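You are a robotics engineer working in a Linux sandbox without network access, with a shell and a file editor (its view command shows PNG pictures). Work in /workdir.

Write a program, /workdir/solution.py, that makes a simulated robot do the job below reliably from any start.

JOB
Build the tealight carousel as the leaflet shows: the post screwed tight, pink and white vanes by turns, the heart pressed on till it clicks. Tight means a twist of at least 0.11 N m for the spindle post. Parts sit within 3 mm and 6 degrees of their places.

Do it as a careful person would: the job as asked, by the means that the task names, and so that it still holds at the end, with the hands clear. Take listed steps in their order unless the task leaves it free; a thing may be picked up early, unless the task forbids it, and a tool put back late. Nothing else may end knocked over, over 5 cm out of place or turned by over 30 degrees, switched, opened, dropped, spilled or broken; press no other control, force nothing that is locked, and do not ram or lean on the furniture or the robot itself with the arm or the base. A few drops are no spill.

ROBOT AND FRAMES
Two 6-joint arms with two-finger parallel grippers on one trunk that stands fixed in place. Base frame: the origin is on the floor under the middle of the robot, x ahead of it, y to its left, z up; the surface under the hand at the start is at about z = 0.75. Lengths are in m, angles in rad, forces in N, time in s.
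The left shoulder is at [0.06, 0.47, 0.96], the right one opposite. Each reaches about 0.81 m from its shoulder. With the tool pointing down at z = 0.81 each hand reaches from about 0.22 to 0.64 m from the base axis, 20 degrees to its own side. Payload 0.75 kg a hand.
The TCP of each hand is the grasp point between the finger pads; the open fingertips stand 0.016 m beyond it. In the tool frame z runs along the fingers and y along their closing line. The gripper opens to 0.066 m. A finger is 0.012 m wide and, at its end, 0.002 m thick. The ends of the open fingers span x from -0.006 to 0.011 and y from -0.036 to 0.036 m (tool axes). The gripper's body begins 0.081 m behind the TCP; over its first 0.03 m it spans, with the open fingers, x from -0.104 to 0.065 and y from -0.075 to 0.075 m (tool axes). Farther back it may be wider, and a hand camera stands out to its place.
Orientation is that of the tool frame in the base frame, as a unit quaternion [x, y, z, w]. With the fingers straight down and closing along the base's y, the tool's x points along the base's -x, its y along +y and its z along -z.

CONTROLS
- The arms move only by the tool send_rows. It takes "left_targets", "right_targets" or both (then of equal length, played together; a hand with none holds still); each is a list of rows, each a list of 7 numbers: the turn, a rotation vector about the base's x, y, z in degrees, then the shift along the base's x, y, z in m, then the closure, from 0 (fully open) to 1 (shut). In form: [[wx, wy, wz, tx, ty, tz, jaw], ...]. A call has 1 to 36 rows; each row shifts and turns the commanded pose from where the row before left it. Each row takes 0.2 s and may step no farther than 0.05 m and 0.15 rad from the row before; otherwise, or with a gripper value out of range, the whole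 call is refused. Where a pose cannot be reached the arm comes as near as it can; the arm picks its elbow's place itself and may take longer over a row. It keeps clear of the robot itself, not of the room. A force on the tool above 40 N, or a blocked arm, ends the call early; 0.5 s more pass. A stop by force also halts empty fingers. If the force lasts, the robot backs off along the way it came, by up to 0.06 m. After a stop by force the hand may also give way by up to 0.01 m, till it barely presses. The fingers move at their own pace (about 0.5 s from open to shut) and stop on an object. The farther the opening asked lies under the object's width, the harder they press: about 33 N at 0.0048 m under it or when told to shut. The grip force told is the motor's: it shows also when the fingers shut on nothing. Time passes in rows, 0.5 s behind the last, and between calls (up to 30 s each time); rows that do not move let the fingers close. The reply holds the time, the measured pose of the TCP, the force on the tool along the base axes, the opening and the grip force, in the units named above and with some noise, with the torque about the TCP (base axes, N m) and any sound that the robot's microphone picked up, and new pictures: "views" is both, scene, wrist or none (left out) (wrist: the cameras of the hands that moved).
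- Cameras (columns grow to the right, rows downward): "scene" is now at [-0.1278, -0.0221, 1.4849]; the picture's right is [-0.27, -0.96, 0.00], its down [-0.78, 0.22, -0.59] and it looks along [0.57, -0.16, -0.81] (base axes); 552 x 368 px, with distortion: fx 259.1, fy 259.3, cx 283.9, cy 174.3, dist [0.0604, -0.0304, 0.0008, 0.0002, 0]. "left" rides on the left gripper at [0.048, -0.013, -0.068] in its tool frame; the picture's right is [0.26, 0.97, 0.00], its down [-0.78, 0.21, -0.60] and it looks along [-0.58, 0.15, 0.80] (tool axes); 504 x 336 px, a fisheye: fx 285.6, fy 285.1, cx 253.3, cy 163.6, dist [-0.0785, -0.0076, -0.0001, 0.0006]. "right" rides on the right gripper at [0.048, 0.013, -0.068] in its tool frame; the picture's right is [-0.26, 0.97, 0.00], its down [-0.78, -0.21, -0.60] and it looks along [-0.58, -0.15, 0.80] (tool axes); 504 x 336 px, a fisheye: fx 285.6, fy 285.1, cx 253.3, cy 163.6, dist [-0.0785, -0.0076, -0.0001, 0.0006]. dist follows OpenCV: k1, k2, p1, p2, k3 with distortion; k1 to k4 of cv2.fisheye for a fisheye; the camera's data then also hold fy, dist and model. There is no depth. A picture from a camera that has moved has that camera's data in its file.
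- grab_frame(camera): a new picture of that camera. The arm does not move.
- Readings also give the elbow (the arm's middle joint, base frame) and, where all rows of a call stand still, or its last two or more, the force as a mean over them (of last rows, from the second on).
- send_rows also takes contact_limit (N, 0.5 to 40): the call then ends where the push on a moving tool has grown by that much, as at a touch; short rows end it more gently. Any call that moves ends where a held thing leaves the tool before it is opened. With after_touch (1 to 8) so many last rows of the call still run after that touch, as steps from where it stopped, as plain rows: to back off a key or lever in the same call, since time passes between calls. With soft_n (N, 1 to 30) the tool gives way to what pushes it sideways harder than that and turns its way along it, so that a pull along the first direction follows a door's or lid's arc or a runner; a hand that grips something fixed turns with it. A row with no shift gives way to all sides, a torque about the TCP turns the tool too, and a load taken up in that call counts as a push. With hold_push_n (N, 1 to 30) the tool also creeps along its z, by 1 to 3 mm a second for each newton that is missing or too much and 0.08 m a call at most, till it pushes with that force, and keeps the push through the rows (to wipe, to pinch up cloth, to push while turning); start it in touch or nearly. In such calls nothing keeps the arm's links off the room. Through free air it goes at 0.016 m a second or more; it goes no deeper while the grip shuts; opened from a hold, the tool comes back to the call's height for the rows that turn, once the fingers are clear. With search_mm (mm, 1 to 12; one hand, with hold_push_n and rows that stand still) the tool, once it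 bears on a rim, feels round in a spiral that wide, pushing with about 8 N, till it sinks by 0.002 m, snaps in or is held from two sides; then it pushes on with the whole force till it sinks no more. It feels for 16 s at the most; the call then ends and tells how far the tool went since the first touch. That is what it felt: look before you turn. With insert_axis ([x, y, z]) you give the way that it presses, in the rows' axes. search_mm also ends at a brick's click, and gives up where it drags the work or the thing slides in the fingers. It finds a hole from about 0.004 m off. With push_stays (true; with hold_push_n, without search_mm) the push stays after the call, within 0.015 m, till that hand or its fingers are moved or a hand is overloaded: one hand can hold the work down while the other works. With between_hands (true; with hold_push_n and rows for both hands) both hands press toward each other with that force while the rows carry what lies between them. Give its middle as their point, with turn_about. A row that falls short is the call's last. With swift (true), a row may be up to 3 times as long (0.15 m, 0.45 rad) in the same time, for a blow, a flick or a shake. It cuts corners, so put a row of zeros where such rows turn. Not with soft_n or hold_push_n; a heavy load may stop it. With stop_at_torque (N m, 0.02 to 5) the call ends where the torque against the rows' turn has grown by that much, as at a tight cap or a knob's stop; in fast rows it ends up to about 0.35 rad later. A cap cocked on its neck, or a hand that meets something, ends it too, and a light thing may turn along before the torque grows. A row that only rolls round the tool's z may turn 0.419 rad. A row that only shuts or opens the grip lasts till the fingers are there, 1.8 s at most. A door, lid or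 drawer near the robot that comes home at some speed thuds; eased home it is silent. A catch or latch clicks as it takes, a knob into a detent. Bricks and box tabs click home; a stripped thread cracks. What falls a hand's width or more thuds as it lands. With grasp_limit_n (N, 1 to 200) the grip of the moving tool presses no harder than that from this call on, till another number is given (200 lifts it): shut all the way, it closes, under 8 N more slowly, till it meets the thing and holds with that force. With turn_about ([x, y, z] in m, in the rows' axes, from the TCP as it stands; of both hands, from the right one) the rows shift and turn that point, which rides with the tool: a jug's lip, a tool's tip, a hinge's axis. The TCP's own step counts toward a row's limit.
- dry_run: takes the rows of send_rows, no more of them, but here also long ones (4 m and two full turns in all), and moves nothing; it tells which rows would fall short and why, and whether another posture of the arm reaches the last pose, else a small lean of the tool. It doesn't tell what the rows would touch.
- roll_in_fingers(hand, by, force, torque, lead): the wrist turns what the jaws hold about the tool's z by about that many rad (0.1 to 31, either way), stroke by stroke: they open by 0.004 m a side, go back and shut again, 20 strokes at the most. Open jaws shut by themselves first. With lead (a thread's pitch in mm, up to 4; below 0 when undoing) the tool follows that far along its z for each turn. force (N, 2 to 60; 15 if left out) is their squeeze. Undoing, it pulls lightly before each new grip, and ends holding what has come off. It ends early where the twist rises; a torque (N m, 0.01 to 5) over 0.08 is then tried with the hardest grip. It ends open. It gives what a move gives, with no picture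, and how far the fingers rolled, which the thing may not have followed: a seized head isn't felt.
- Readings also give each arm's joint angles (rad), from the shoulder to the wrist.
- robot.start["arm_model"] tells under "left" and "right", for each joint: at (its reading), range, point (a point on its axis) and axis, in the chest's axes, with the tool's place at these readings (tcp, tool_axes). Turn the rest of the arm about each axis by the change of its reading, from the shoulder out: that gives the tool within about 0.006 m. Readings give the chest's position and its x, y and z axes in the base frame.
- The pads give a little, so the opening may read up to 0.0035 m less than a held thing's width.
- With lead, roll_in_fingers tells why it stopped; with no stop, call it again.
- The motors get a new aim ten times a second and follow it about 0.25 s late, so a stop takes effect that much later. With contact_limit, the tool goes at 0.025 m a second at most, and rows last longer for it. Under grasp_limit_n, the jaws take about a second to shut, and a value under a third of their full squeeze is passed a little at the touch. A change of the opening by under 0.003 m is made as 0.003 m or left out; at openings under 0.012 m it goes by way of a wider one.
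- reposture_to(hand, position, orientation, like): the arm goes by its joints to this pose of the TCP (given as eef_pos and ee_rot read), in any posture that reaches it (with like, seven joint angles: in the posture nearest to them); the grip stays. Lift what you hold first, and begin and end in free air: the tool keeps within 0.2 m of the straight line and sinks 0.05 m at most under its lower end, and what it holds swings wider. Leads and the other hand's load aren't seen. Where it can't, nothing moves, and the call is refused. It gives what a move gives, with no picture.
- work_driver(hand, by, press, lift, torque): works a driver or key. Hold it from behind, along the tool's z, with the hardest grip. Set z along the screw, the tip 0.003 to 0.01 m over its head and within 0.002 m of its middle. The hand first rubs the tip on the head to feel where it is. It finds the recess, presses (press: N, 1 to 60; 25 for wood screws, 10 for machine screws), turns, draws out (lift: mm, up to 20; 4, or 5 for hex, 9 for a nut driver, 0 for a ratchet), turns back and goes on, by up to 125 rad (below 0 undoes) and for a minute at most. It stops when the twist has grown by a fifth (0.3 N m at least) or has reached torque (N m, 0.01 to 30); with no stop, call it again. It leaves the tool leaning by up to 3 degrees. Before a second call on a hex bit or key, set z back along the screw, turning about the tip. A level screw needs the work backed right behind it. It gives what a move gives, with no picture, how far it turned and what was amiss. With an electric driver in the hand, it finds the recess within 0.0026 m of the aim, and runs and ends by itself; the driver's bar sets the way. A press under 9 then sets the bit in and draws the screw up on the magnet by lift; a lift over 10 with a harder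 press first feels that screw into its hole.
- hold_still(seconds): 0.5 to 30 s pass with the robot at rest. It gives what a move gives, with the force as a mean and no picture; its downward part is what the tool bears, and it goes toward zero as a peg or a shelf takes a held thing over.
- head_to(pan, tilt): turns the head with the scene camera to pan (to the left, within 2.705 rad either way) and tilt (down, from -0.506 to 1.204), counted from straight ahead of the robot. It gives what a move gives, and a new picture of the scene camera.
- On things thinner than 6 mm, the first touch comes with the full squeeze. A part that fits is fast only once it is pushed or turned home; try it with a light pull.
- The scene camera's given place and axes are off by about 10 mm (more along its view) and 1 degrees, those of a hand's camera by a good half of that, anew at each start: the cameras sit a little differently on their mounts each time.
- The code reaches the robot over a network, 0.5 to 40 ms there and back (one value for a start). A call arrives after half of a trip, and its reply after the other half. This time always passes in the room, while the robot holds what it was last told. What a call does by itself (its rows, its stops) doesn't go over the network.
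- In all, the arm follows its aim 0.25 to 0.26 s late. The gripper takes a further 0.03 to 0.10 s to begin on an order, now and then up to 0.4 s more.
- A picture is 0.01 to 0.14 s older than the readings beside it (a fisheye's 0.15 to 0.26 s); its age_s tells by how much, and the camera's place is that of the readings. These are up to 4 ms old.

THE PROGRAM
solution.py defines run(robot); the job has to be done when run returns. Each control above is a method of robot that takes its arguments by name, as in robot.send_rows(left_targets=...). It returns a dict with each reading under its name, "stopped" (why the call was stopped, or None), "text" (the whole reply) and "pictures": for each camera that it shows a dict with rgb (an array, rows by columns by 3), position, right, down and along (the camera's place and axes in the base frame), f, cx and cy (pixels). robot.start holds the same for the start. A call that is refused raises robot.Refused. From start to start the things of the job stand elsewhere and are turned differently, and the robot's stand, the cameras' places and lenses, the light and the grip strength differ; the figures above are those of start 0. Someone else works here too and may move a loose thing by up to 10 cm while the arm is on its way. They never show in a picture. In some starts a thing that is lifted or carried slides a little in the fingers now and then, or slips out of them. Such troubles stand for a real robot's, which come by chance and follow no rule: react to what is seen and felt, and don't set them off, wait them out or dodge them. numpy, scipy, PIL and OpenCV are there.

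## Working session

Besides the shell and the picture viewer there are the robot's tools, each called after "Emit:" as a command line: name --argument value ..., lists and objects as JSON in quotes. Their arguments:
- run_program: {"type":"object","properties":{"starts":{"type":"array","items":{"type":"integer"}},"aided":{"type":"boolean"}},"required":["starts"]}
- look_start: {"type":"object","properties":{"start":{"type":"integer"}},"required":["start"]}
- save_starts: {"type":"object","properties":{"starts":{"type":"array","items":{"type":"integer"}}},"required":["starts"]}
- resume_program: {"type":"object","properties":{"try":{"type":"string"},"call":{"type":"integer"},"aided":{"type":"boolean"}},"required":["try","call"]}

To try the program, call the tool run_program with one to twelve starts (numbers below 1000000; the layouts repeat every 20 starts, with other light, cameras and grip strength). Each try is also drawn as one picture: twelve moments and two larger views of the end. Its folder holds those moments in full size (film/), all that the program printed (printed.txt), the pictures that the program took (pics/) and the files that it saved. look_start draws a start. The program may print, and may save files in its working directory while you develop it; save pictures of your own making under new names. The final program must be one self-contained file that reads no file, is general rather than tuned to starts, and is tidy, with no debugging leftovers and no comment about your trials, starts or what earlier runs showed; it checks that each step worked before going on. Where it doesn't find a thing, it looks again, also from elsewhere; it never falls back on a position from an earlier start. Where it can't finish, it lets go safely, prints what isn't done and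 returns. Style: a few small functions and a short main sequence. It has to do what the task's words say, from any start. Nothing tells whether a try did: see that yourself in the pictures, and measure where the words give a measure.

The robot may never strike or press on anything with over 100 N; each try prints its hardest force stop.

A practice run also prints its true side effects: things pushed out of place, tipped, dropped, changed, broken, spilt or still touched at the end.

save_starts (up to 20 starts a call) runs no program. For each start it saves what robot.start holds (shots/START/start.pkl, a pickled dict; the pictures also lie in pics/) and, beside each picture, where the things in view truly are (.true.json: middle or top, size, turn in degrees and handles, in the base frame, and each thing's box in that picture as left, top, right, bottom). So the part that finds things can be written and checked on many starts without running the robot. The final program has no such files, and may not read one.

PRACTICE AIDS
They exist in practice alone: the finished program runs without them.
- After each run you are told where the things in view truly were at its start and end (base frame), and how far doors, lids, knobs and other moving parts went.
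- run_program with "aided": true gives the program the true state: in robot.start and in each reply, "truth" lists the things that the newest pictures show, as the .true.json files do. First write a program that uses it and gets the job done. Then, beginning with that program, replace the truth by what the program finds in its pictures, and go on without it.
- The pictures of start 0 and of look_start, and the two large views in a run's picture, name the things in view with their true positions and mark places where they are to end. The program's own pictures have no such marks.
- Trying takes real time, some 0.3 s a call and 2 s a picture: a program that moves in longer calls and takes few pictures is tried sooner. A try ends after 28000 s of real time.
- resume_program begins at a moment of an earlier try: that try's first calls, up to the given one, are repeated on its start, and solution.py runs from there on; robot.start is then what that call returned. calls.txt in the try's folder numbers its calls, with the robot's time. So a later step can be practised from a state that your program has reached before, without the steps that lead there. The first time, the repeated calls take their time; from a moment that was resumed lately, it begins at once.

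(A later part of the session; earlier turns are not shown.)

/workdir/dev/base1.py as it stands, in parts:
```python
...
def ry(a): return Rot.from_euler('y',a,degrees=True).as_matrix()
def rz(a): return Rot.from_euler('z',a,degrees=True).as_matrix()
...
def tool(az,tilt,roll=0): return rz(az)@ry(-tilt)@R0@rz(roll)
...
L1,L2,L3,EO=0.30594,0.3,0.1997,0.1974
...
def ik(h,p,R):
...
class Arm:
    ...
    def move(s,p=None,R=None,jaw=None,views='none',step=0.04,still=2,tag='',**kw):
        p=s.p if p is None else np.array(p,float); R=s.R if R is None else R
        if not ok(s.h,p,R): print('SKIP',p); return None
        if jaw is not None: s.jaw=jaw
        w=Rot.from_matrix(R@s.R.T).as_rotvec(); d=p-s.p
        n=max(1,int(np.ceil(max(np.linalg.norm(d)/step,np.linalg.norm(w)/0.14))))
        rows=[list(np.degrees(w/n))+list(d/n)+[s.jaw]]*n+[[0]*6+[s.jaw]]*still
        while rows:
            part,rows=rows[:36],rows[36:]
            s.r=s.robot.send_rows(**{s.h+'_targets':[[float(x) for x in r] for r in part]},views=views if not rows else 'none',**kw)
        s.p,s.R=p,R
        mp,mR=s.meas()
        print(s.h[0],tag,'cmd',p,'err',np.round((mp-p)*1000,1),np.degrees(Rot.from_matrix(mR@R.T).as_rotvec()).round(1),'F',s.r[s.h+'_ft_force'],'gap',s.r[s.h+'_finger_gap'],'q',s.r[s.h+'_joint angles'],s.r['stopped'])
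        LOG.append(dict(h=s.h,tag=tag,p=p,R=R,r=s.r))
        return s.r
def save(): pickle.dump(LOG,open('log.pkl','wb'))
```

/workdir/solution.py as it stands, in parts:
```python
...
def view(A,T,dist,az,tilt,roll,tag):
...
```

View /workdir/v/a.png

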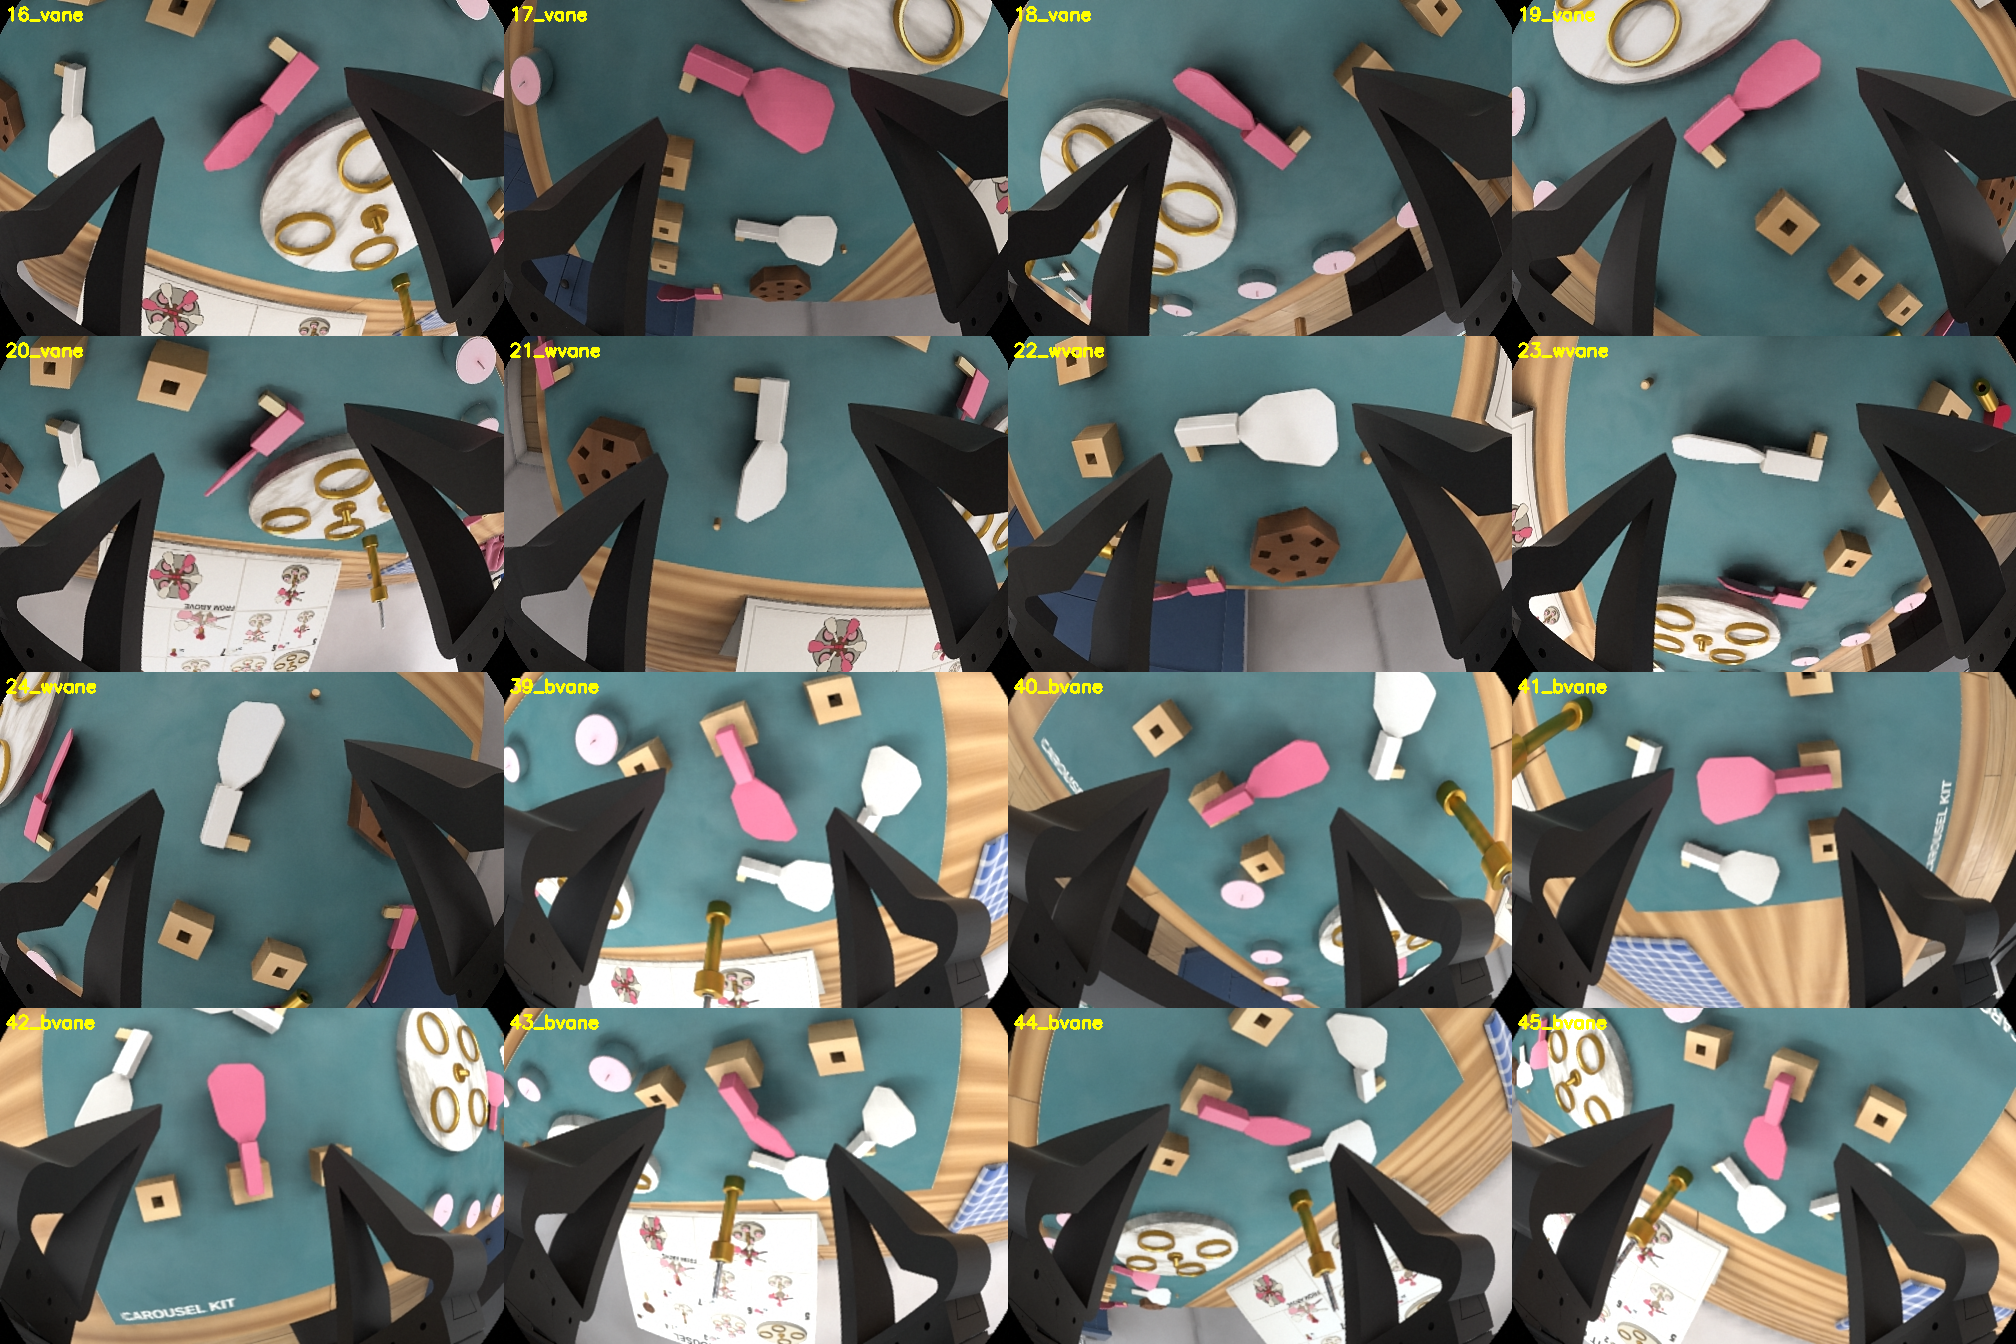

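View /workdir/v/b.png

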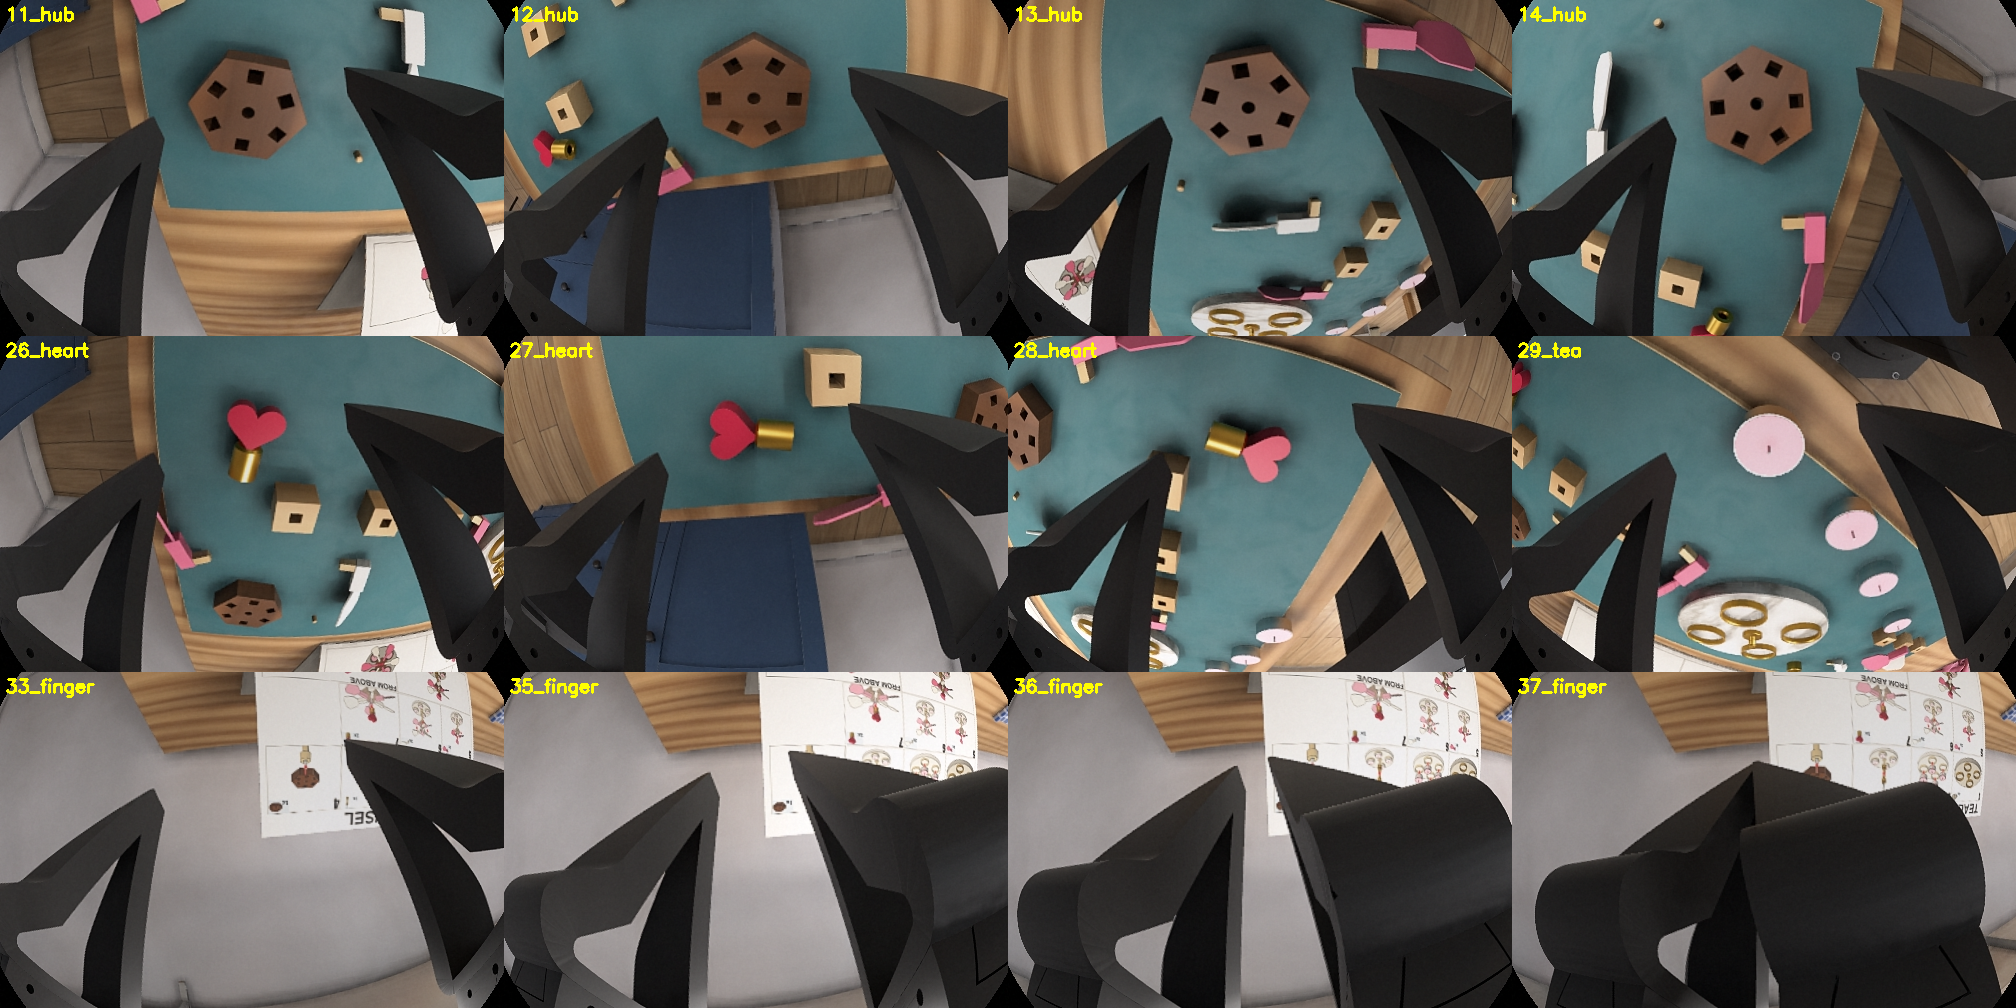

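```bash
cd /workdir; python3 - <<'E'
exec(open('/workdir/dev/base1.py').read())
import cv2
L=pickle.load(open('runs/004_start0/log.pkl','rb'))
for h in ('right','left'):
    E=[e for e in L if e['h']==h and 'p' in e]
    prev=None; rows=[]
    for e in E:
        qc=ik(h,e['p'],e['R']); r=e['r']
        qm=np.delete(r[h+'_joint angles'],2)
        qp=ik(h,np.array(r[h+'_eef_pos']),Rot.from_quat(r[h+'_ee_rot']).as_matrix())
        if prev is not None: rows.append(np.r_[qm-prev,qc-qm,qm,qp-qm])
        prev=qm
    rows=np.array(rows)
    print(h)
    for j in range(6):
        up=rows[:,j]>0.03; dn=rows[:,j]<-0.03
        f=lambda a:np.round(np.percentile(a*1000,[5,25,50,75,95]),1)
        print(j,'up',up.sum(),f(rows[up,6+j]),'down',dn.sum(),f(rows[dn,6+j]),'pose-vs-joint',f(rows[:,18+j]))
e=[e for e in L if e['tag']=='finger']
for x in e: r=x['r']; print(r['right_eef_pos'],r['right_ee_rot'],r['right_joint angles'],r['right_finger_gap'],r['pictures']['right']['position'],r['pictures']['right']['along'])
print(type(r['right_eef_pos'][0]), r.keys())
E
```

```text
right
0 up 14 [-2.   0.3  6.9  8.  19.6] down 19 [-12.1  -5.8  -2.    2.9   6.4] pose-vs-joint [-1.1 -0.4  0.1  0.6  1.3]
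1 up 49 [-1.7  1.4  8.9 16.1 27.3] down 66 [-30.  -21.  -14.4  -6.4   7.1] pose-vs-joint [-2.9 -2.1 -1.6 -0.9 -0.1]
2 up 70 [-21.3 -10.4  -1.7   6.8  16.9] down 58 [-41.9 -25.2 -16.1  -2.2   8.6] pose-vs-joint [0.1 1.3 1.9 2.8 4.3]
3 up 11 [-35.4 -16.6  -8.2  -1.    9.5] down 12 [-23.2 -12.9  14.5  25.8  39.1] pose-vs-joint [-2.9 -1.3 -0.2  0.9  2.3]
4 up 51 [-45.9 -24.5  -6.4   7.7  19.8] down 62 [-51.9 -31.4 -11.    2.   12.3] pose-vs-joint [-3.5 -1.7 -0.7  0.4  1.8]
5 up 58 [-20.2 -11.9  -1.9  13.6  28.5] down 57 [-47.8 -27.1  -7.6   2.7  12.9] pose-vs-joint [-2.  -0.1  1.1  2.1  3.9]
left
0 up 7 [ 8.5  9.9 14.4 15.6 19.5] down 3 [0.6 1.1 1.6 3.4 4.8] pose-vs-joint [-1.4 -0.7 -0.1  0.6  1.1]
1 up 20 [-34.6  -0.1   7.3  10.3  24.3] down 22 [-54.6 -30.4 -20.7 -14.7  -4.3] pose-vs-joint [-3.4 -2.1 -1.6 -1.1 -0.3]
2 up 25 [-1.  12.5 31.4 57.6 98.5] down 22 [ -7.5  -1.8  12.9  40.7 103.3] pose-vs-joint [-0.2  1.   2.3  3.   5. ]
3 up 8 [-61.6 -41.  -29.8 -17.7  -1.1] down 9 [-71.5 -34.1 -23.4  18.4  56.5] pose-vs-joint [-2.7 -0.9  0.   1.3  2.5]
4 up 22 [-96.2 -69.5 -21.2 -16.8  -4.7] down 22 [-96.  -80.  -38.3 -16.1  -1.6] pose-vs-joint [-4.1 -2.  -1.1 -0.2  1.5]
5 up 23 [-1.2 16.8 22.2 44.  71.7] down 23 [-15.8  -3.    5.9  20.9  54. ] pose-vs-joint [-1.9 -0.2  0.4  1.1  3.4]
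[0.5447, -0.3062, 1.0459] [-0.077, 0.923, 0.031, 0.377] [0.386, 0.075, 0.0, 1.719, -0.271, 0.604, 0.38] 0.0659 [ 0.4624 -0.3074  1.0603] [ 0.9853  0.0114 -0.1708]
[0.5448, -0.3056, 1.0464] [-0.077, 0.922, 0.032, 0.377] [0.386, 0.075, 0.0, 1.717, -0.271, 0.604, 0.38] 0.046 [ 0.4626 -0.3072  1.0605] [ 0.9855  0.0119 -0.1697]
[0.5452, -0.3054, 1.0463] [-0.076, 0.923, 0.032, 0.376] [0.386, 0.077, 0.0, 1.714, -0.269, 0.606, 0.382] 0.0261 [ 0.463  -0.3069  1.0607] [ 0.9852  0.0108 -0.1712]
[0.546, -0.3048, 1.0468] [-0.076, 0.922, 0.033, 0.378] [0.386, 0.077, 0.0, 1.714, -0.269, 0.602, 0.382] 0.0101 [ 0.4636 -0.3063  1.0611] [ 0.9859  0.0125 -0.167 ]
[0.5459, -0.3048, 1.0467] [-0.075, 0.922, 0.034, 0.377] [0.386, 0.077, 0.0, 1.712, -0.269, 0.604, 0.386] 0.0 [ 0.4635 -0.3061  1.0611] [ 0.9856  0.01   -0.1689]
[0.5451, -0.3048, 1.0464] [-0.077, 0.923, 0.033, 0.376] [0.386, 0.077, 0.0, 1.712, -0.265, 0.609, 0.379] 0.0659 [ 0.4629 -0.3064  1.0609] [ 0.9849  0.0123 -0.1728]
<class 'float'> dict_keys(['stopped', 'text', 'time', 'left_eef_pos', 'left_ee_rot', 'left_ft_force', 'left_mean force', 'left_wrist_torque', 'left_finger_gap', 'left_gripper_force', 'left_joint angles', 'left_elbow', 'right_eef_pos', 'right_ee_rot', 'right_ft_force', 'right_mean force', 'right_wrist_torque', 'right_finger_gap', 'right_gripper_force', 'right_joint angles', 'right_elbow', "right joints allow a turn about the tool's z of", 'chest position', 'chest axes', 'head pan, tilt', 'truth', 'pictures'])
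```

```bash
cd /workdir; sed -i 's/^        print(s.h\[0\],tag/        log(s.h[0],tag/' dev/base1.py; cat >> dev/base1.py <<'E'
def log(*a): print(*a,file=open('log.txt','a'))
E
cat dev/base1.py > solution.py; cat >> solution.py <<'E'
def run(robot):
    L=Arm(robot,'left'); Q=Arm(robot,'right')
    L.move([0.35,0.30,1.02],tool(-30,10))
    Q.move([0.45,-0.15,0.95],tool(43,25))
    Q.move([0.46,-0.095,0.87],tool(43,25),still=0,tag='arrive')
    for i in range(8): Q.move(still=0,tag='wait',views='wrist' if i in(0,7) else 'none')
    a=np.radians(43)
    for name,d in [('rad',np.array([np.cos(a),np.sin(a),0])),('tan',np.array([-np.sin(a),np.cos(a),0])),('z',np.array([0,0,1.]))]:
        for sg,n in ((1,10),(-1,20),(1,10)):
            for i in range(n):
                Q.move(Q.p+d*sg*0.001,still=0,tag=name,views='wrist' if i%4==3 else 'none')
    for sg,n in ((1,6),(-1,12),(1,6)):
        for i in range(n): Q.move(R=Q.R@rz(sg*0.5),still=0,tag='roll',views='wrist' if i%3==2 else 'none')
    for sg,n in ((1,6),(-1,12),(1,6)):
        for i in range(n): Q.move(R=Q.R@ry(sg*0.5),still=0,tag='pitch',views='wrist' if i%3==2 else 'none')
    save()
E
```

```text
(no output)
```

Emit:
run_program --starts '[0]'

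```text
start 0: the program ran to its end; ended at 138 s after 179 calls; force stops 0; side effects: none; picture: runs/005_start0/film.png
truly, at the start (base frame, m): pink tealight middle [0.386, 0.081, 0.77], turned -117.0 degrees; pink tealight middle [0.346, -0.031, 0.77], turned -105.0 degrees; pink tealight middle [0.318, -0.108, 0.77], turned -34.0 degrees; pink tealight middle [0.305, -0.192, 0.77], turned 0.0 degrees; rotor hub middle [0.543, -0.379, 0.768], turned -10.0 degrees; pink vane middle [0.459, -0.179, 0.77], turned -10.0 degrees; white vane middle [0.552, 0.16, 0.77], turned 55.0 degrees; pink vane middle [0.456, 0.167, 0.78], turned 0.0 degrees; white vane middle [0.515, -0.29, 0.77], turned 7.0 degrees; pink vane middle [0.449, -0.438, 0.766], turned -162.0 degrees; white vane middle [0.501, 0.248, 0.77], turned 149.0 degrees; spindle post middle [0.58, 0.085, 0.828], turned -90.0 degrees; heart finial middle [0.378, -0.389, 0.767], turned -99.0 degrees; carousel kit board middle [0.47, -0.065, 0.764], turned -90.0 degrees; carousel plinth middle [0.49, -0.065, 0.775], turned -90.0 degrees
truly, at the end (base frame, m): pink tealight middle [0.386, 0.081, 0.77], turned -117.0 degrees; pink tealight middle [0.346, -0.031, 0.77], turned -105.0 degrees; pink tealight middle [0.318, -0.108, 0.77], turned -34.0 degrees; pink tealight middle [0.305, -0.192, 0.77], turned 0.0 degrees; rotor hub middle [0.543, -0.379, 0.768], turned -10.0 degrees; pink vane middle [0.459, -0.179, 0.77], turned -10.0 degrees; white vane middle [0.552, 0.16, 0.77], turned 55.0 degrees; pink vane middle [0.456, 0.167, 0.78], turned 0.0 degrees; white vane middle [0.515, -0.29, 0.77], turned 7.0 degrees; pink vane middle [0.449, -0.438, 0.766], turned -162.0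 degrees; white vane middle [0.501, 0.248, 0.77], turned 149.0 degrees; spindle post middle [0.58, 0.085, 0.828], turned -90.0 degrees; heart finial middle [0.378, -0.389, 0.767], turned -99.0 degrees; carousel plinth middle [0.49, -0.065, 0.775], turned -90.0 degrees; carousel kit board middle [0.47, -0.065, 0.764], turned -90.0 degrees; carousel leaflet middle [0.789, -0.062, 0.883], turned -93.0 degrees
```

```bash
cd /workdir; python3 -c "import matplotlib" ; which gcc g++ cc; cat > dev/plot.py <<'E'
import numpy as np,cv2
COL=[(0,0,220),(0,160,0),(220,0,0),(0,160,200),(200,0,200),(160,160,0)]
def panel(series,title='',w=900,h=220,xs=None,dots=False):
    im=np.full((h,w,3),255,np.uint8)
    a=np.concatenate([np.ravel(s) for s in series]); lo,hi=np.nanmin(a),np.nanmax(a); hi+=1e-9
    if xs is None: xs=[np.arange(len(s)) for s in series]
    xa=np.concatenate(xs); x0,x1=xa.min(),xa.max()+1e-9
    Y=lambda v:int(h-15-(v-lo)/(hi-lo)*(h-35))
    for v in np.linspace(lo,hi,5):
        cv2.line(im,(50,Y(v)),(w,Y(v)),(220,220,220)); cv2.putText(im,f'{v:.3g}',(0,Y(v)+4),0,0.4,(0,0,0))
    X=lambda x:int(55+(x-x0)/(x1-x0)*(w-65))
    for v in np.linspace(x0,x1,7): cv2.putText(im,f'{v:.3g}',(X(v)-12,h-2),0,0.35,(0,0,0))
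    for k,s in enumerate(series):
        pts=[(X(x),Y(v)) for x,v in zip(xs[k],s) if np.isfinite(v)]
        if not dots: cv2.polylines(im,[np.array(pts)],False,COL[k%6],1,cv2.LINE_AA)
        for p in pts: cv2.circle(im,p,2 if dots else 1,COL[k%6],-1)
    cv2.putText(im,title,(60,14),0,0.5,(0,0,0))
    return im
def grid(ims,cols,out):
    ims=list(ims)
    while len(ims)%cols: ims.append(ims[0]*0+255)
    cv2.imwrite(out,np.vstack([np.hstack(ims[i:i+cols]) for i in range(0,len(ims),cols)]))
E
python3 - <<'E'
exec(open('/workdir/dev/base1.py').read()); exec(open('/workdir/dev/plot.py').read())
L=pickle.load(open('runs/005_start0/log.pkl','rb'))[2:]
h='right'; a=np.radians(43); B=np.array([[np.cos(a),np.sin(a),0],[-np.sin(a),np.cos(a),0],[0,0,1]])
p0=L[0]['p']
C=np.array([B@(e['p']-p0) for e in L])*1000; M=np.array([B@(e['r'][h+'_eef_pos']-p0) for e in L])*1000
qc=np.array([ik(h,e['p'],e['R']) for e in L]); qm=np.array([np.delete(e['r'][h+'_joint angles'],2) for e in L])
qp=np.array([ik(h,np.array(e['r'][h+'_eef_pos']),Rot.from_quat(e['r'][h+'_ee_rot']).as_matrix()) for e in L])
F=np.array([B@e['r'][h+'_ft_force'] for e in L])
ims=[panel([C[:,i],M[:,i]],n,w=700) for i,n in enumerate(['rad','tan','z'])]+[panel(list(F.T),'F',w=700)]
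ims+=[panel([(qc[:,j]-qc[0,j])*1000,(qm[:,j]-qc[0,j])*1000,(qp[:,j]-qc[0,j])*1000],f'q{j}',w=700) for j in range(6)]
grid(ims,2,'v/a.png')
E
```

```text
Traceback (most recent call last):
  File "<string>", line 1, in <module>
    import matplotlib
ModuleNotFoundError: No module named 'matplotlib'
which: no gcc in (/usr/local/sbin:/usr/local/bin:/usr/sbin:/usr/bin:/sbin:/bin)
which: no g++ in (/usr/local/sbin:/usr/local/bin:/usr/sbin:/usr/bin:/sbin:/bin)
which: no cc in (/usr/local/sbin:/usr/local/bin:/usr/sbin:/usr/bin:/sbin:/bin)
```

View /workdir/v/a.png

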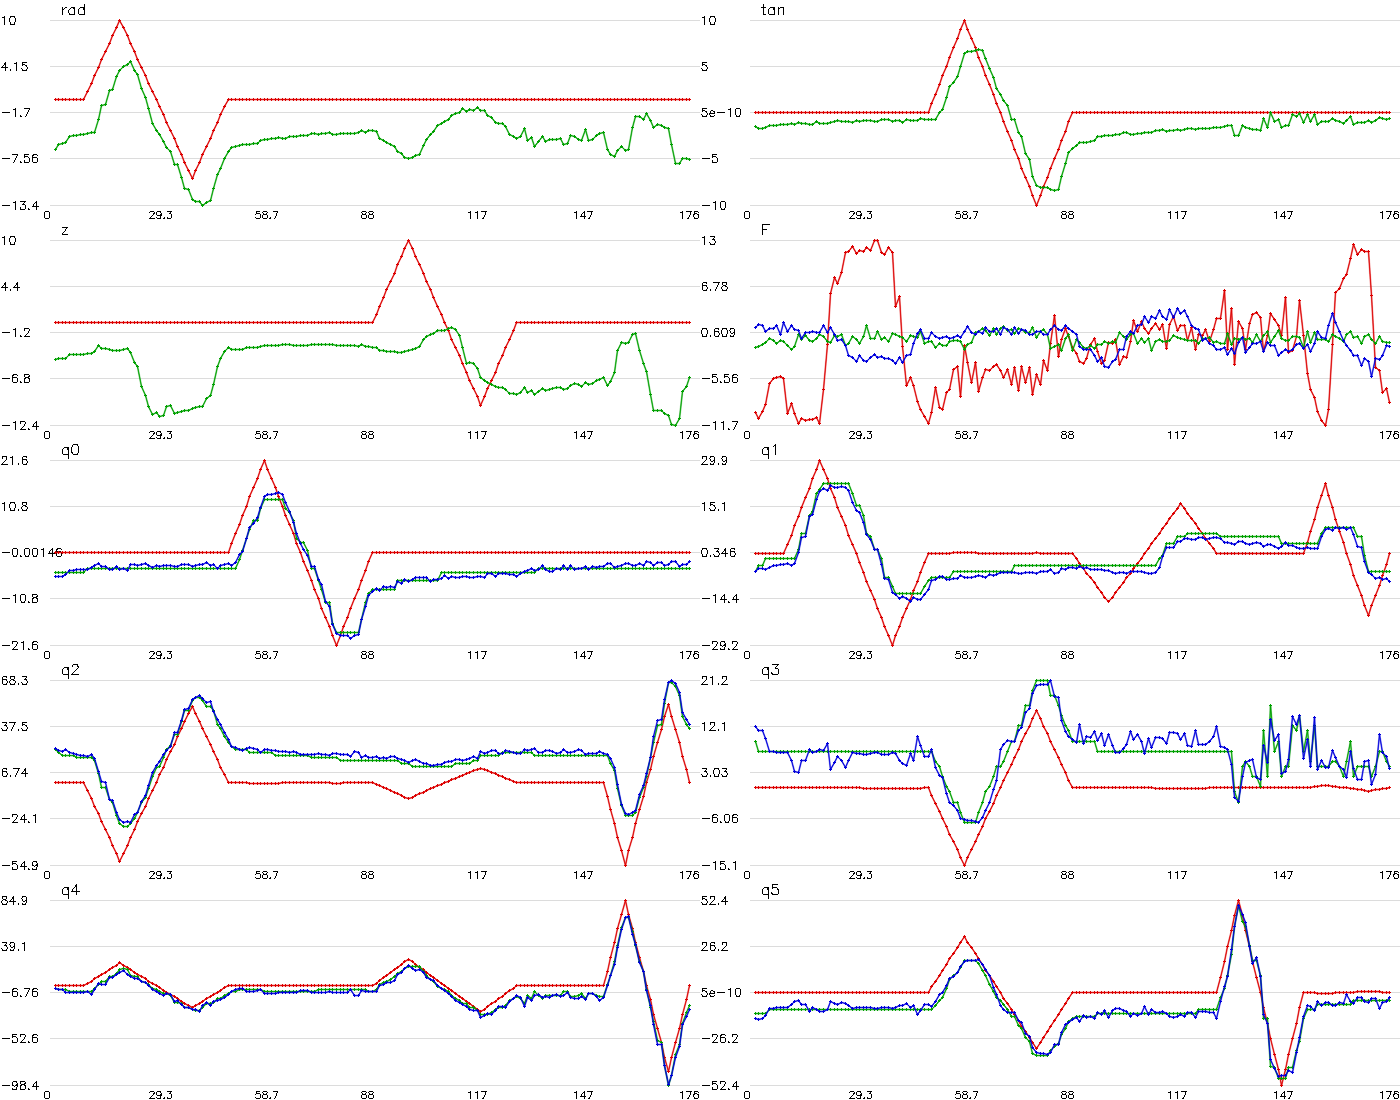

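```bash
cd /workdir
mkdir -p src; cat > src/a_geometry.py <<'E'
import cv2
import numpy as np
from scipy.spatial.transform import Rotation

MM = 0.001
UP = np.array([0.0, 0.0, 1.0])


# ---------------------------------------------------------------- poses (4 x 4 matrices, angles in degrees)

def pose(position=(0, 0, 0), rotation=None):
    matrix = np.eye(4)
    matrix[:3, 3] = position
    if rotation is not None:
        matrix[:3, :3] = rotation
    return matrix


def shift(x=0.0, y=0.0, z=0.0):
    return pose((x, y, z))


def turn(axis, degrees):
    i, j = {"x": (1, 2), "y": (2, 0), "z": (0, 1)}[axis]
    c, s = np.cos(np.radians(degrees)), np.sin(np.radians(degrees))
    matrix = np.eye(4)
    matrix[i, i], matrix[i, j], matrix[j, i], matrix[j, j] = c, -s, s, c
    return matrix


def inverse(a):
    return pose(-a[:3, :3].T @ a[:3, 3], a[:3, :3].T)


def place(a, points):
    return np.asarray(points) @ a[:3, :3].T + a[:3, 3]


def nudged(a, step):
    """The pose shifted by step[:3] and turned about its own origin by the rotation vector step[3:]."""
    return pose(a[:3, 3] + step[:3], cv2.Rodrigues(np.array(step[3:], float))[0] @ a[:3, :3])


def difference(a, b):
    """The step that nudges b into a."""
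    return np.r_[a[:3, 3] - b[:3, 3], Rotation.from_matrix(a[:3, :3] @ b[:3, :3].T).as_rotvec()]


def unit(v):
    return v / np.maximum(np.linalg.norm(v, axis=-1, keepdims=True), 1e-12)


def heading(v):
    return np.degrees(np.arctan2(v[1], v[0]))


def angle(u, v):
    return np.degrees(np.arccos(np.clip(unit(u) @ unit(v), -1, 1)))


def wrap(degrees, period=360.0):
    return (degrees + period / 2) % period - period / 2


def ramp(x, low, high):
    return np.clip((x - low) / (high - low), 0, 1)
E
cat > dev/v0.py <<'E'
exec(open('/workdir/src/a_geometry.py').read())
import pickle
np.set_printoptions(precision=4, suppress=True, linewidth=200)
def circle(radius, sides=32, phase=0.0):
    a = np.radians(phase) + np.arange(sides) * 2 * np.pi / sides
    return radius * np.c_[np.cos(a), np.sin(a)]
def box(x0, x1, y0, y1):
    return np.array([[x0, y0], [x1, y0], [x1, y1], [x0, y1]], float)
class Prism:
    def __init__(self, outline, low, high, colour, at=np.eye(4), kind="solid", spacing=1.5, counts=None):
        outline = np.asarray(outline, float)[::-1 if kind in ("bore","mark") else 1]
        ring = np.c_[outline, np.zeros(len(outline))]
        along = np.roll(ring, -1, 0) - ring
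        side = unit(np.cross(along, UP))
        rows = []; self.counts=[]
        it=iter(counts) if counts else None
        for i, corner in enumerate(ring):
            edges = [(corner + high * UP, along[i], UP, side[i])]
            if kind != "mark":
                edges += [(corner + low * UP, along[i], -UP, side[i]), (corner + low * UP, (high - low) * UP, side[i - 1], side[i])]
            for start, way, first, second in edges:
                n = max(1, int(np.linalg.norm(way) / spacing)) if it is None else next(it)
                self.counts.append(n)
                rows += [(start + way * (k + 0.5) / n, unit(way), first, second) for k in range(n)]
        rows = np.array(rows)
        self.points = place(at, rows[:, 0] * MM)
        self.tangent, self.first, self.second = (rows[:, k] @ at[:3, :3].T for k in (1, 2, 3))
        self.corners = place(at, np.r_[ring + low * UP, ring + high * UP] * MM)
        self.normals = np.r_[side, [UP, -UP]] @ at[:3, :3].T
        self.reach = (self.normals @ self.corners.T).max(1)
        self.colour, self.kind = colour, kind
    def hides(self, points, eye):
        depth = self.reach - 0.00005 - points @ self.normals.T
        rate = (eye - points) @ self.normals.T
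        t = depth / np.where(np.abs(rate) < 1e-9, 1e-9, rate)
        enter = np.where(rate < 0, t, 0).max(1)
        leave = np.where(rate < 0, 1, t).min(1)
        return enter < leave
class Shape:
    def __init__(self, *prisms):
        self.prisms = prisms
        for name in ("points", "tangent", "first", "second"):
            setattr(self, name, np.concatenate([getattr(p, name) for p in prisms]))
        self.colour = np.concatenate([[p.colour] * len(p.points) for p in prisms])
        self.marks = np.concatenate([[p.kind == "mark"] * len(p.points) for p in prisms])
        self.solids = [p for p in prisms if p.kind == "solid"]
    def outline(self, eye):
        sight = eye - self.points
        first, second = (np.einsum("ij,ij->i", n, sight) > 0 for n in (self.first, self.second))
        seen = np.flatnonzero(np.where(self.marks, first, first != second))
        for solid in self.solids:
            seen = seen[~solid.hides(self.points[seen], eye)]
        return seen
def colour_maps(rgb):
    r, g, b = cv2.split(cv2.GaussianBlur(rgb, (0, 0), 0.7))
    total = r + g + b + 30
    red, yellow, light = (r - g) / total, (g - b) / total, (total-30) / 3
    grey = 1 - ramp(np.hypot(red, yellow), 0.04, 0.08)
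    return dict(
        pink=ramp(red, 0.04, 0.12) * ramp(-yellow, -0.01, 0.02),
        gold=ramp(yellow, 0.06, 0.14),
        beige=ramp(yellow, 0.02, 0.06) * ramp(red, -0.04, 0.0),
        brown=ramp(red, 0.02, 0.08) * ramp(yellow, -0.01, 0.02) * ramp(-light, -200, -160),
        white=grey * ramp(light, 60, 110),
        grey=ramp(red,-0.09,-0.05),
        teal=ramp(-red, 0.04, 0.09),
        dark=grey * ramp(-light, -95, -65),
        any=np.ones_like(r))
class View:
    def __init__(self, picture, at=None):
        self.rgb = picture["rgb"].astype(np.float32)
        self.focal = np.array([picture["f"], picture["fy"]])
        self.centre = np.array([picture["cx"], picture["cy"]])
        self.lens = np.array(picture["dist"], float)
        axes = np.c_[picture["right"], picture["down"], picture["along"]]
        self.pose = pose(picture["position"], Rotation.from_matrix(axes).as_matrix()) if at is None else at
        self.maps = colour_maps(self.rgb)
    def bend(self, theta):
        t2 = theta * theta
        return theta * (1 + t2 * (self.lens[0] + t2 * (self.lens[1] + t2 * (self.lens[2] + t2 * self.lens[3]))))
    def pixels(self, local):
        r = np.maximum(np.hypot(local[..., 0], local[..., 1]), 1e-9)
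        return self.centre + self.focal * local[..., :2] * (self.bend(np.minimum(np.arctan2(r, local[..., 2]), 1.6)) / r)[..., None]
    def project(self, points):
        return self.pixels(place(inverse(self.pose), points))
    def rays(self, pixels):
        flat = (np.asarray(pixels, float) - self.centre) / self.focal
        table = np.linspace(0, 1.6, 1601)
        theta = np.interp(np.linalg.norm(flat, axis=-1), self.bend(table), table)[..., None]
        return np.concatenate([unit(flat) * np.sin(theta), np.cos(theta)], -1) @ self.pose[:3, :3].T
    def on_level(self, pixels, z):
        rays = self.rays(pixels)
        return self.pose[:3, 3] + rays * ((z - self.pose[2, 3]) / rays[..., 2:])
def sample(image, pixels):
    pixels = pixels.astype(np.float32)
    return cv2.remap(image, pixels[..., 0], pixels[..., 1], cv2.INTER_LINEAR, borderMode=cv2.BORDER_REPLICATE)
def find_edges(view, shape, at, reach):
    local = inverse(view.pose) @ at
    seen = shape.outline(inverse(local)[:3, 3])
    points = shape.points[seen]
    pixels = view.pixels(place(local, points))
    ok=np.all((pixels > 3) & (pixels < np.array(view.rgb.shape[1::-1]) - 4), 1)
    seen,points,pixels=seen[ok],points[ok],pixels[ok]
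    if not len(seen): return seen,pixels,pixels,np.zeros(0)
    along = view.pixels(place(local, points + 1e-4 * shape.tangent[seen])) - pixels
    outward = view.pixels(place(local, points + 1e-4 * np.where(shape.marks[seen,None],shape.second[seen],shape.first[seen] + shape.second[seen]))) - pixels
    normal = unit(along[:, ::-1] * [1, -1])
    normal *= np.sign(np.einsum("ij,ij->i", normal, outward) + 1e-12)[:, None]
    offsets = np.arange(-reach - 3, reach + 4)
    lines = pixels[:, None] + offsets[:, None] * normal[:, None]
    rgb = sample(view.rgb, lines)
    member = np.zeros(rgb.shape[:2], np.float32)
    for colour in set(shape.colour[seen]):
        rows = shape.colour[seen] == colour
        member[rows] = sample(view.maps[colour], lines[rows])
    dark=sample(view.maps['dark'],lines)
    n = 2 * reach + 1
    part = lambda a, k: a[:, 3 + k:3 + k + n]
    step = part(rgb, -1) - part(rgb, 1) + 0.5 * (part(rgb, -2) - part(rgb, 2))
    contrast = np.linalg.norm(step, axis=2)
    peak=(contrast>=np.roll(contrast,1,1))&(contrast>=np.roll(contrast,-1,1))
    inside, outside = np.maximum(part(member, -2), part(member, -3)), np.minimum(part(member, 2), part(member, 3))
    gate = np.where(shape.marks[seen, None], (step.sum(2) > 0)*inside, inside * (1 - 0.85*outside))
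    score = gate * np.minimum(contrast, 150) * peak
    best = np.argmax(score * np.exp(-0.5 * (offsets[3:-3] / (0.8 * reach)) ** 2), 1)
    rows = np.arange(len(seen))
    window = rgb[rows[:, None], best[:, None] + np.arange(1, 6)]
    slope = np.maximum(np.einsum("ijk,ik->ij", window[:, :-1] - window[:, 1:], unit(step[rows, best])), 0) ** 1.5
    offset = best - reach + slope @ [-1.5, -0.5, 0.5, 1.5] / (slope.sum(1) + 1e-6)
    weight = ramp(score[rows, best], 12, 50)
    return seen, pixels + offset[:, None] * normal, normal, weight
def fit(views, shape, at, spread, reaches=(12, 8, 5, 3, 2)):
    prior = at
    stiff = np.diag(1 / np.square(spread))
    for reach in reaches:
        found = [(v, *find_edges(v, shape, at, reach)) for v in views]
        def misses(p):
            return np.concatenate([np.einsum("ij,ij->i", v.project(place(p, shape.points[s])) - px, n) for v, s, px, n, w in found])
        weight = np.concatenate([f[4] for f in found])
        for k in range(4):
            miss = misses(at)
            jac = np.array([misses(nudged(at, 1e-5 * e)) - miss for e in np.eye(6)]).T / 1e-5
            scale=max(0.5,reach*0.5**k/2)
            w = weight / (1 + (miss / scale) ** 2)/ max(1,scale)**2
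            info = jac.T @ (jac * w[:, None]) + stiff
            at = nudged(at, -np.linalg.solve(info, jac.T @ (w * miss) + stiff @ difference(at, prior)))
    miss=misses(at)
    return at, (weight*(np.abs(miss)<1.2)).sum()/max(len(miss),1), np.sqrt(np.diag(np.linalg.inv(info)))
def draw(view, items, scale=3, crop=None, edges=True):
    im = cv2.resize(view.rgb.astype(np.uint8)[..., ::-1], None, fx=scale, fy=scale, interpolation=cv2.INTER_CUBIC)
    allp=[]
    for shape, at in items:
        seen = shape.outline((inverse(at) @ view.pose)[:3, 3])
        px = view.project(place(at, shape.points[seen])); allp.append(px)
        for p in (px + 0.5) * scale - 0.5:
            if abs(p).max()<1e4: cv2.circle(im, tuple(int(x) for x in (p * 16).round()), 16, (0, 255, 0), -1, cv2.LINE_AA, 4)
    if crop:
        c=((np.concatenate(allp).min(0)+np.concatenate(allp).max(0))/2*scale).astype(int)
        im=cv2.getRectSubPix(im,crop,(float(c[0]),float(c[1])))
    return im
exec(open('/workdir/dev/plot.py').read())
E
python3 - <<'E'
exec(open('/workdir/dev/v0.py').read())
D=pickle.load(open('d4/all.pkl','rb'))
def plinth(R=83,H=18,rr=50,ro=23,ri=20.5,rh=6,cr=11,ch=3,sr=4,sh=12):
    ps=[Prism(circle(R,64),-H,0,'grey',spacing=4),Prism(circle(cr),0,ch,'gold'),Prism(circle(sr,16),ch,ch+sh,'gold')]
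    for k in range(4):
        at=turn('z',45+90*k)@shift(rr*MM)
        ps+=[Prism(circle(ro),0,rh,'gold',at,'wall'),Prism(circle(ri),0,rh,'gold',at,'bore')]
    return Shape(*ps)
S=plinth(); ims=[]
for e in D[:11]:
    v=View(e['pic']); T0=shift(.49,-.065,.777)
    T,q,sd=fit([v],S,T0,[.02]*3+[.1]*3,(30,20,12,8,5,3,2))
    d=difference(T,T0); print((d[:3]*1000).round(1),np.degrees(d[3:]).round(2),round(q,2),(sd*1000).round(2))
    ims.append(draw(v,[(S,T)],2,(600,480)))
grid(ims[:6]+ims[8:11],3,'v/a.png')
E
```

```text
[-7.4 -7.7 -3.9] [ 2.93  1.66 -4.4 ] 0.36 [0.14 0.11 0.25 3.34 3.19 1.78]
[ -3.8 -10.6  -7.4] [ 3.6   1.22 -4.41] 0.39 [0.19 0.13 0.19 2.25 2.25 1.84]
[ -2.9 -10.4  -9.2] [ 3.6   2.05 -4.38] 0.4 [0.14 0.1  0.11 1.62 1.68 1.66]
[-7.2  5.8 -2.4] [-1.35  6.9  17.97] 0.18 [0.6  0.19 0.43 3.54 3.45 3.67]
[ -1.1 -12.5  -1.9] [ 1.61  2.19 -4.83] 0.4 [0.13 0.22 0.23 2.32 2.38 1.98]
[-9.4  6.3 -3.1] [ 1.5   1.74 -4.45] 0.36 [0.13 0.09 0.25 3.82 3.73 1.91]
[ 8.6 -8.5  1.9] [ 2.42 -0.09 -5.83] 0.36 [0.08 0.17 0.22 2.96 3.36 2.15]
[3.4 8.3 4.1] [ 2.27  3.54 -4.63] 0.34 [0.1  0.1  0.28 5.2  5.13 1.85]
[-5.8 -6.5 -4.9] [ 2.62  1.55 -4.32] 0.28 [0.12 0.08 0.14 2.27 2.56 1.76]
[-9.9 -9.7 -1.8] [ 1.21  0.8  -5.44] 0.35 [0.24 0.17 0.38 4.43 3.95 2.79]
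[3.4 6.6 7.9] [ 0.72 -4.2  -2.48] 0.27 [0.07 0.09 0.29 4.51 6.02 1.48]
```

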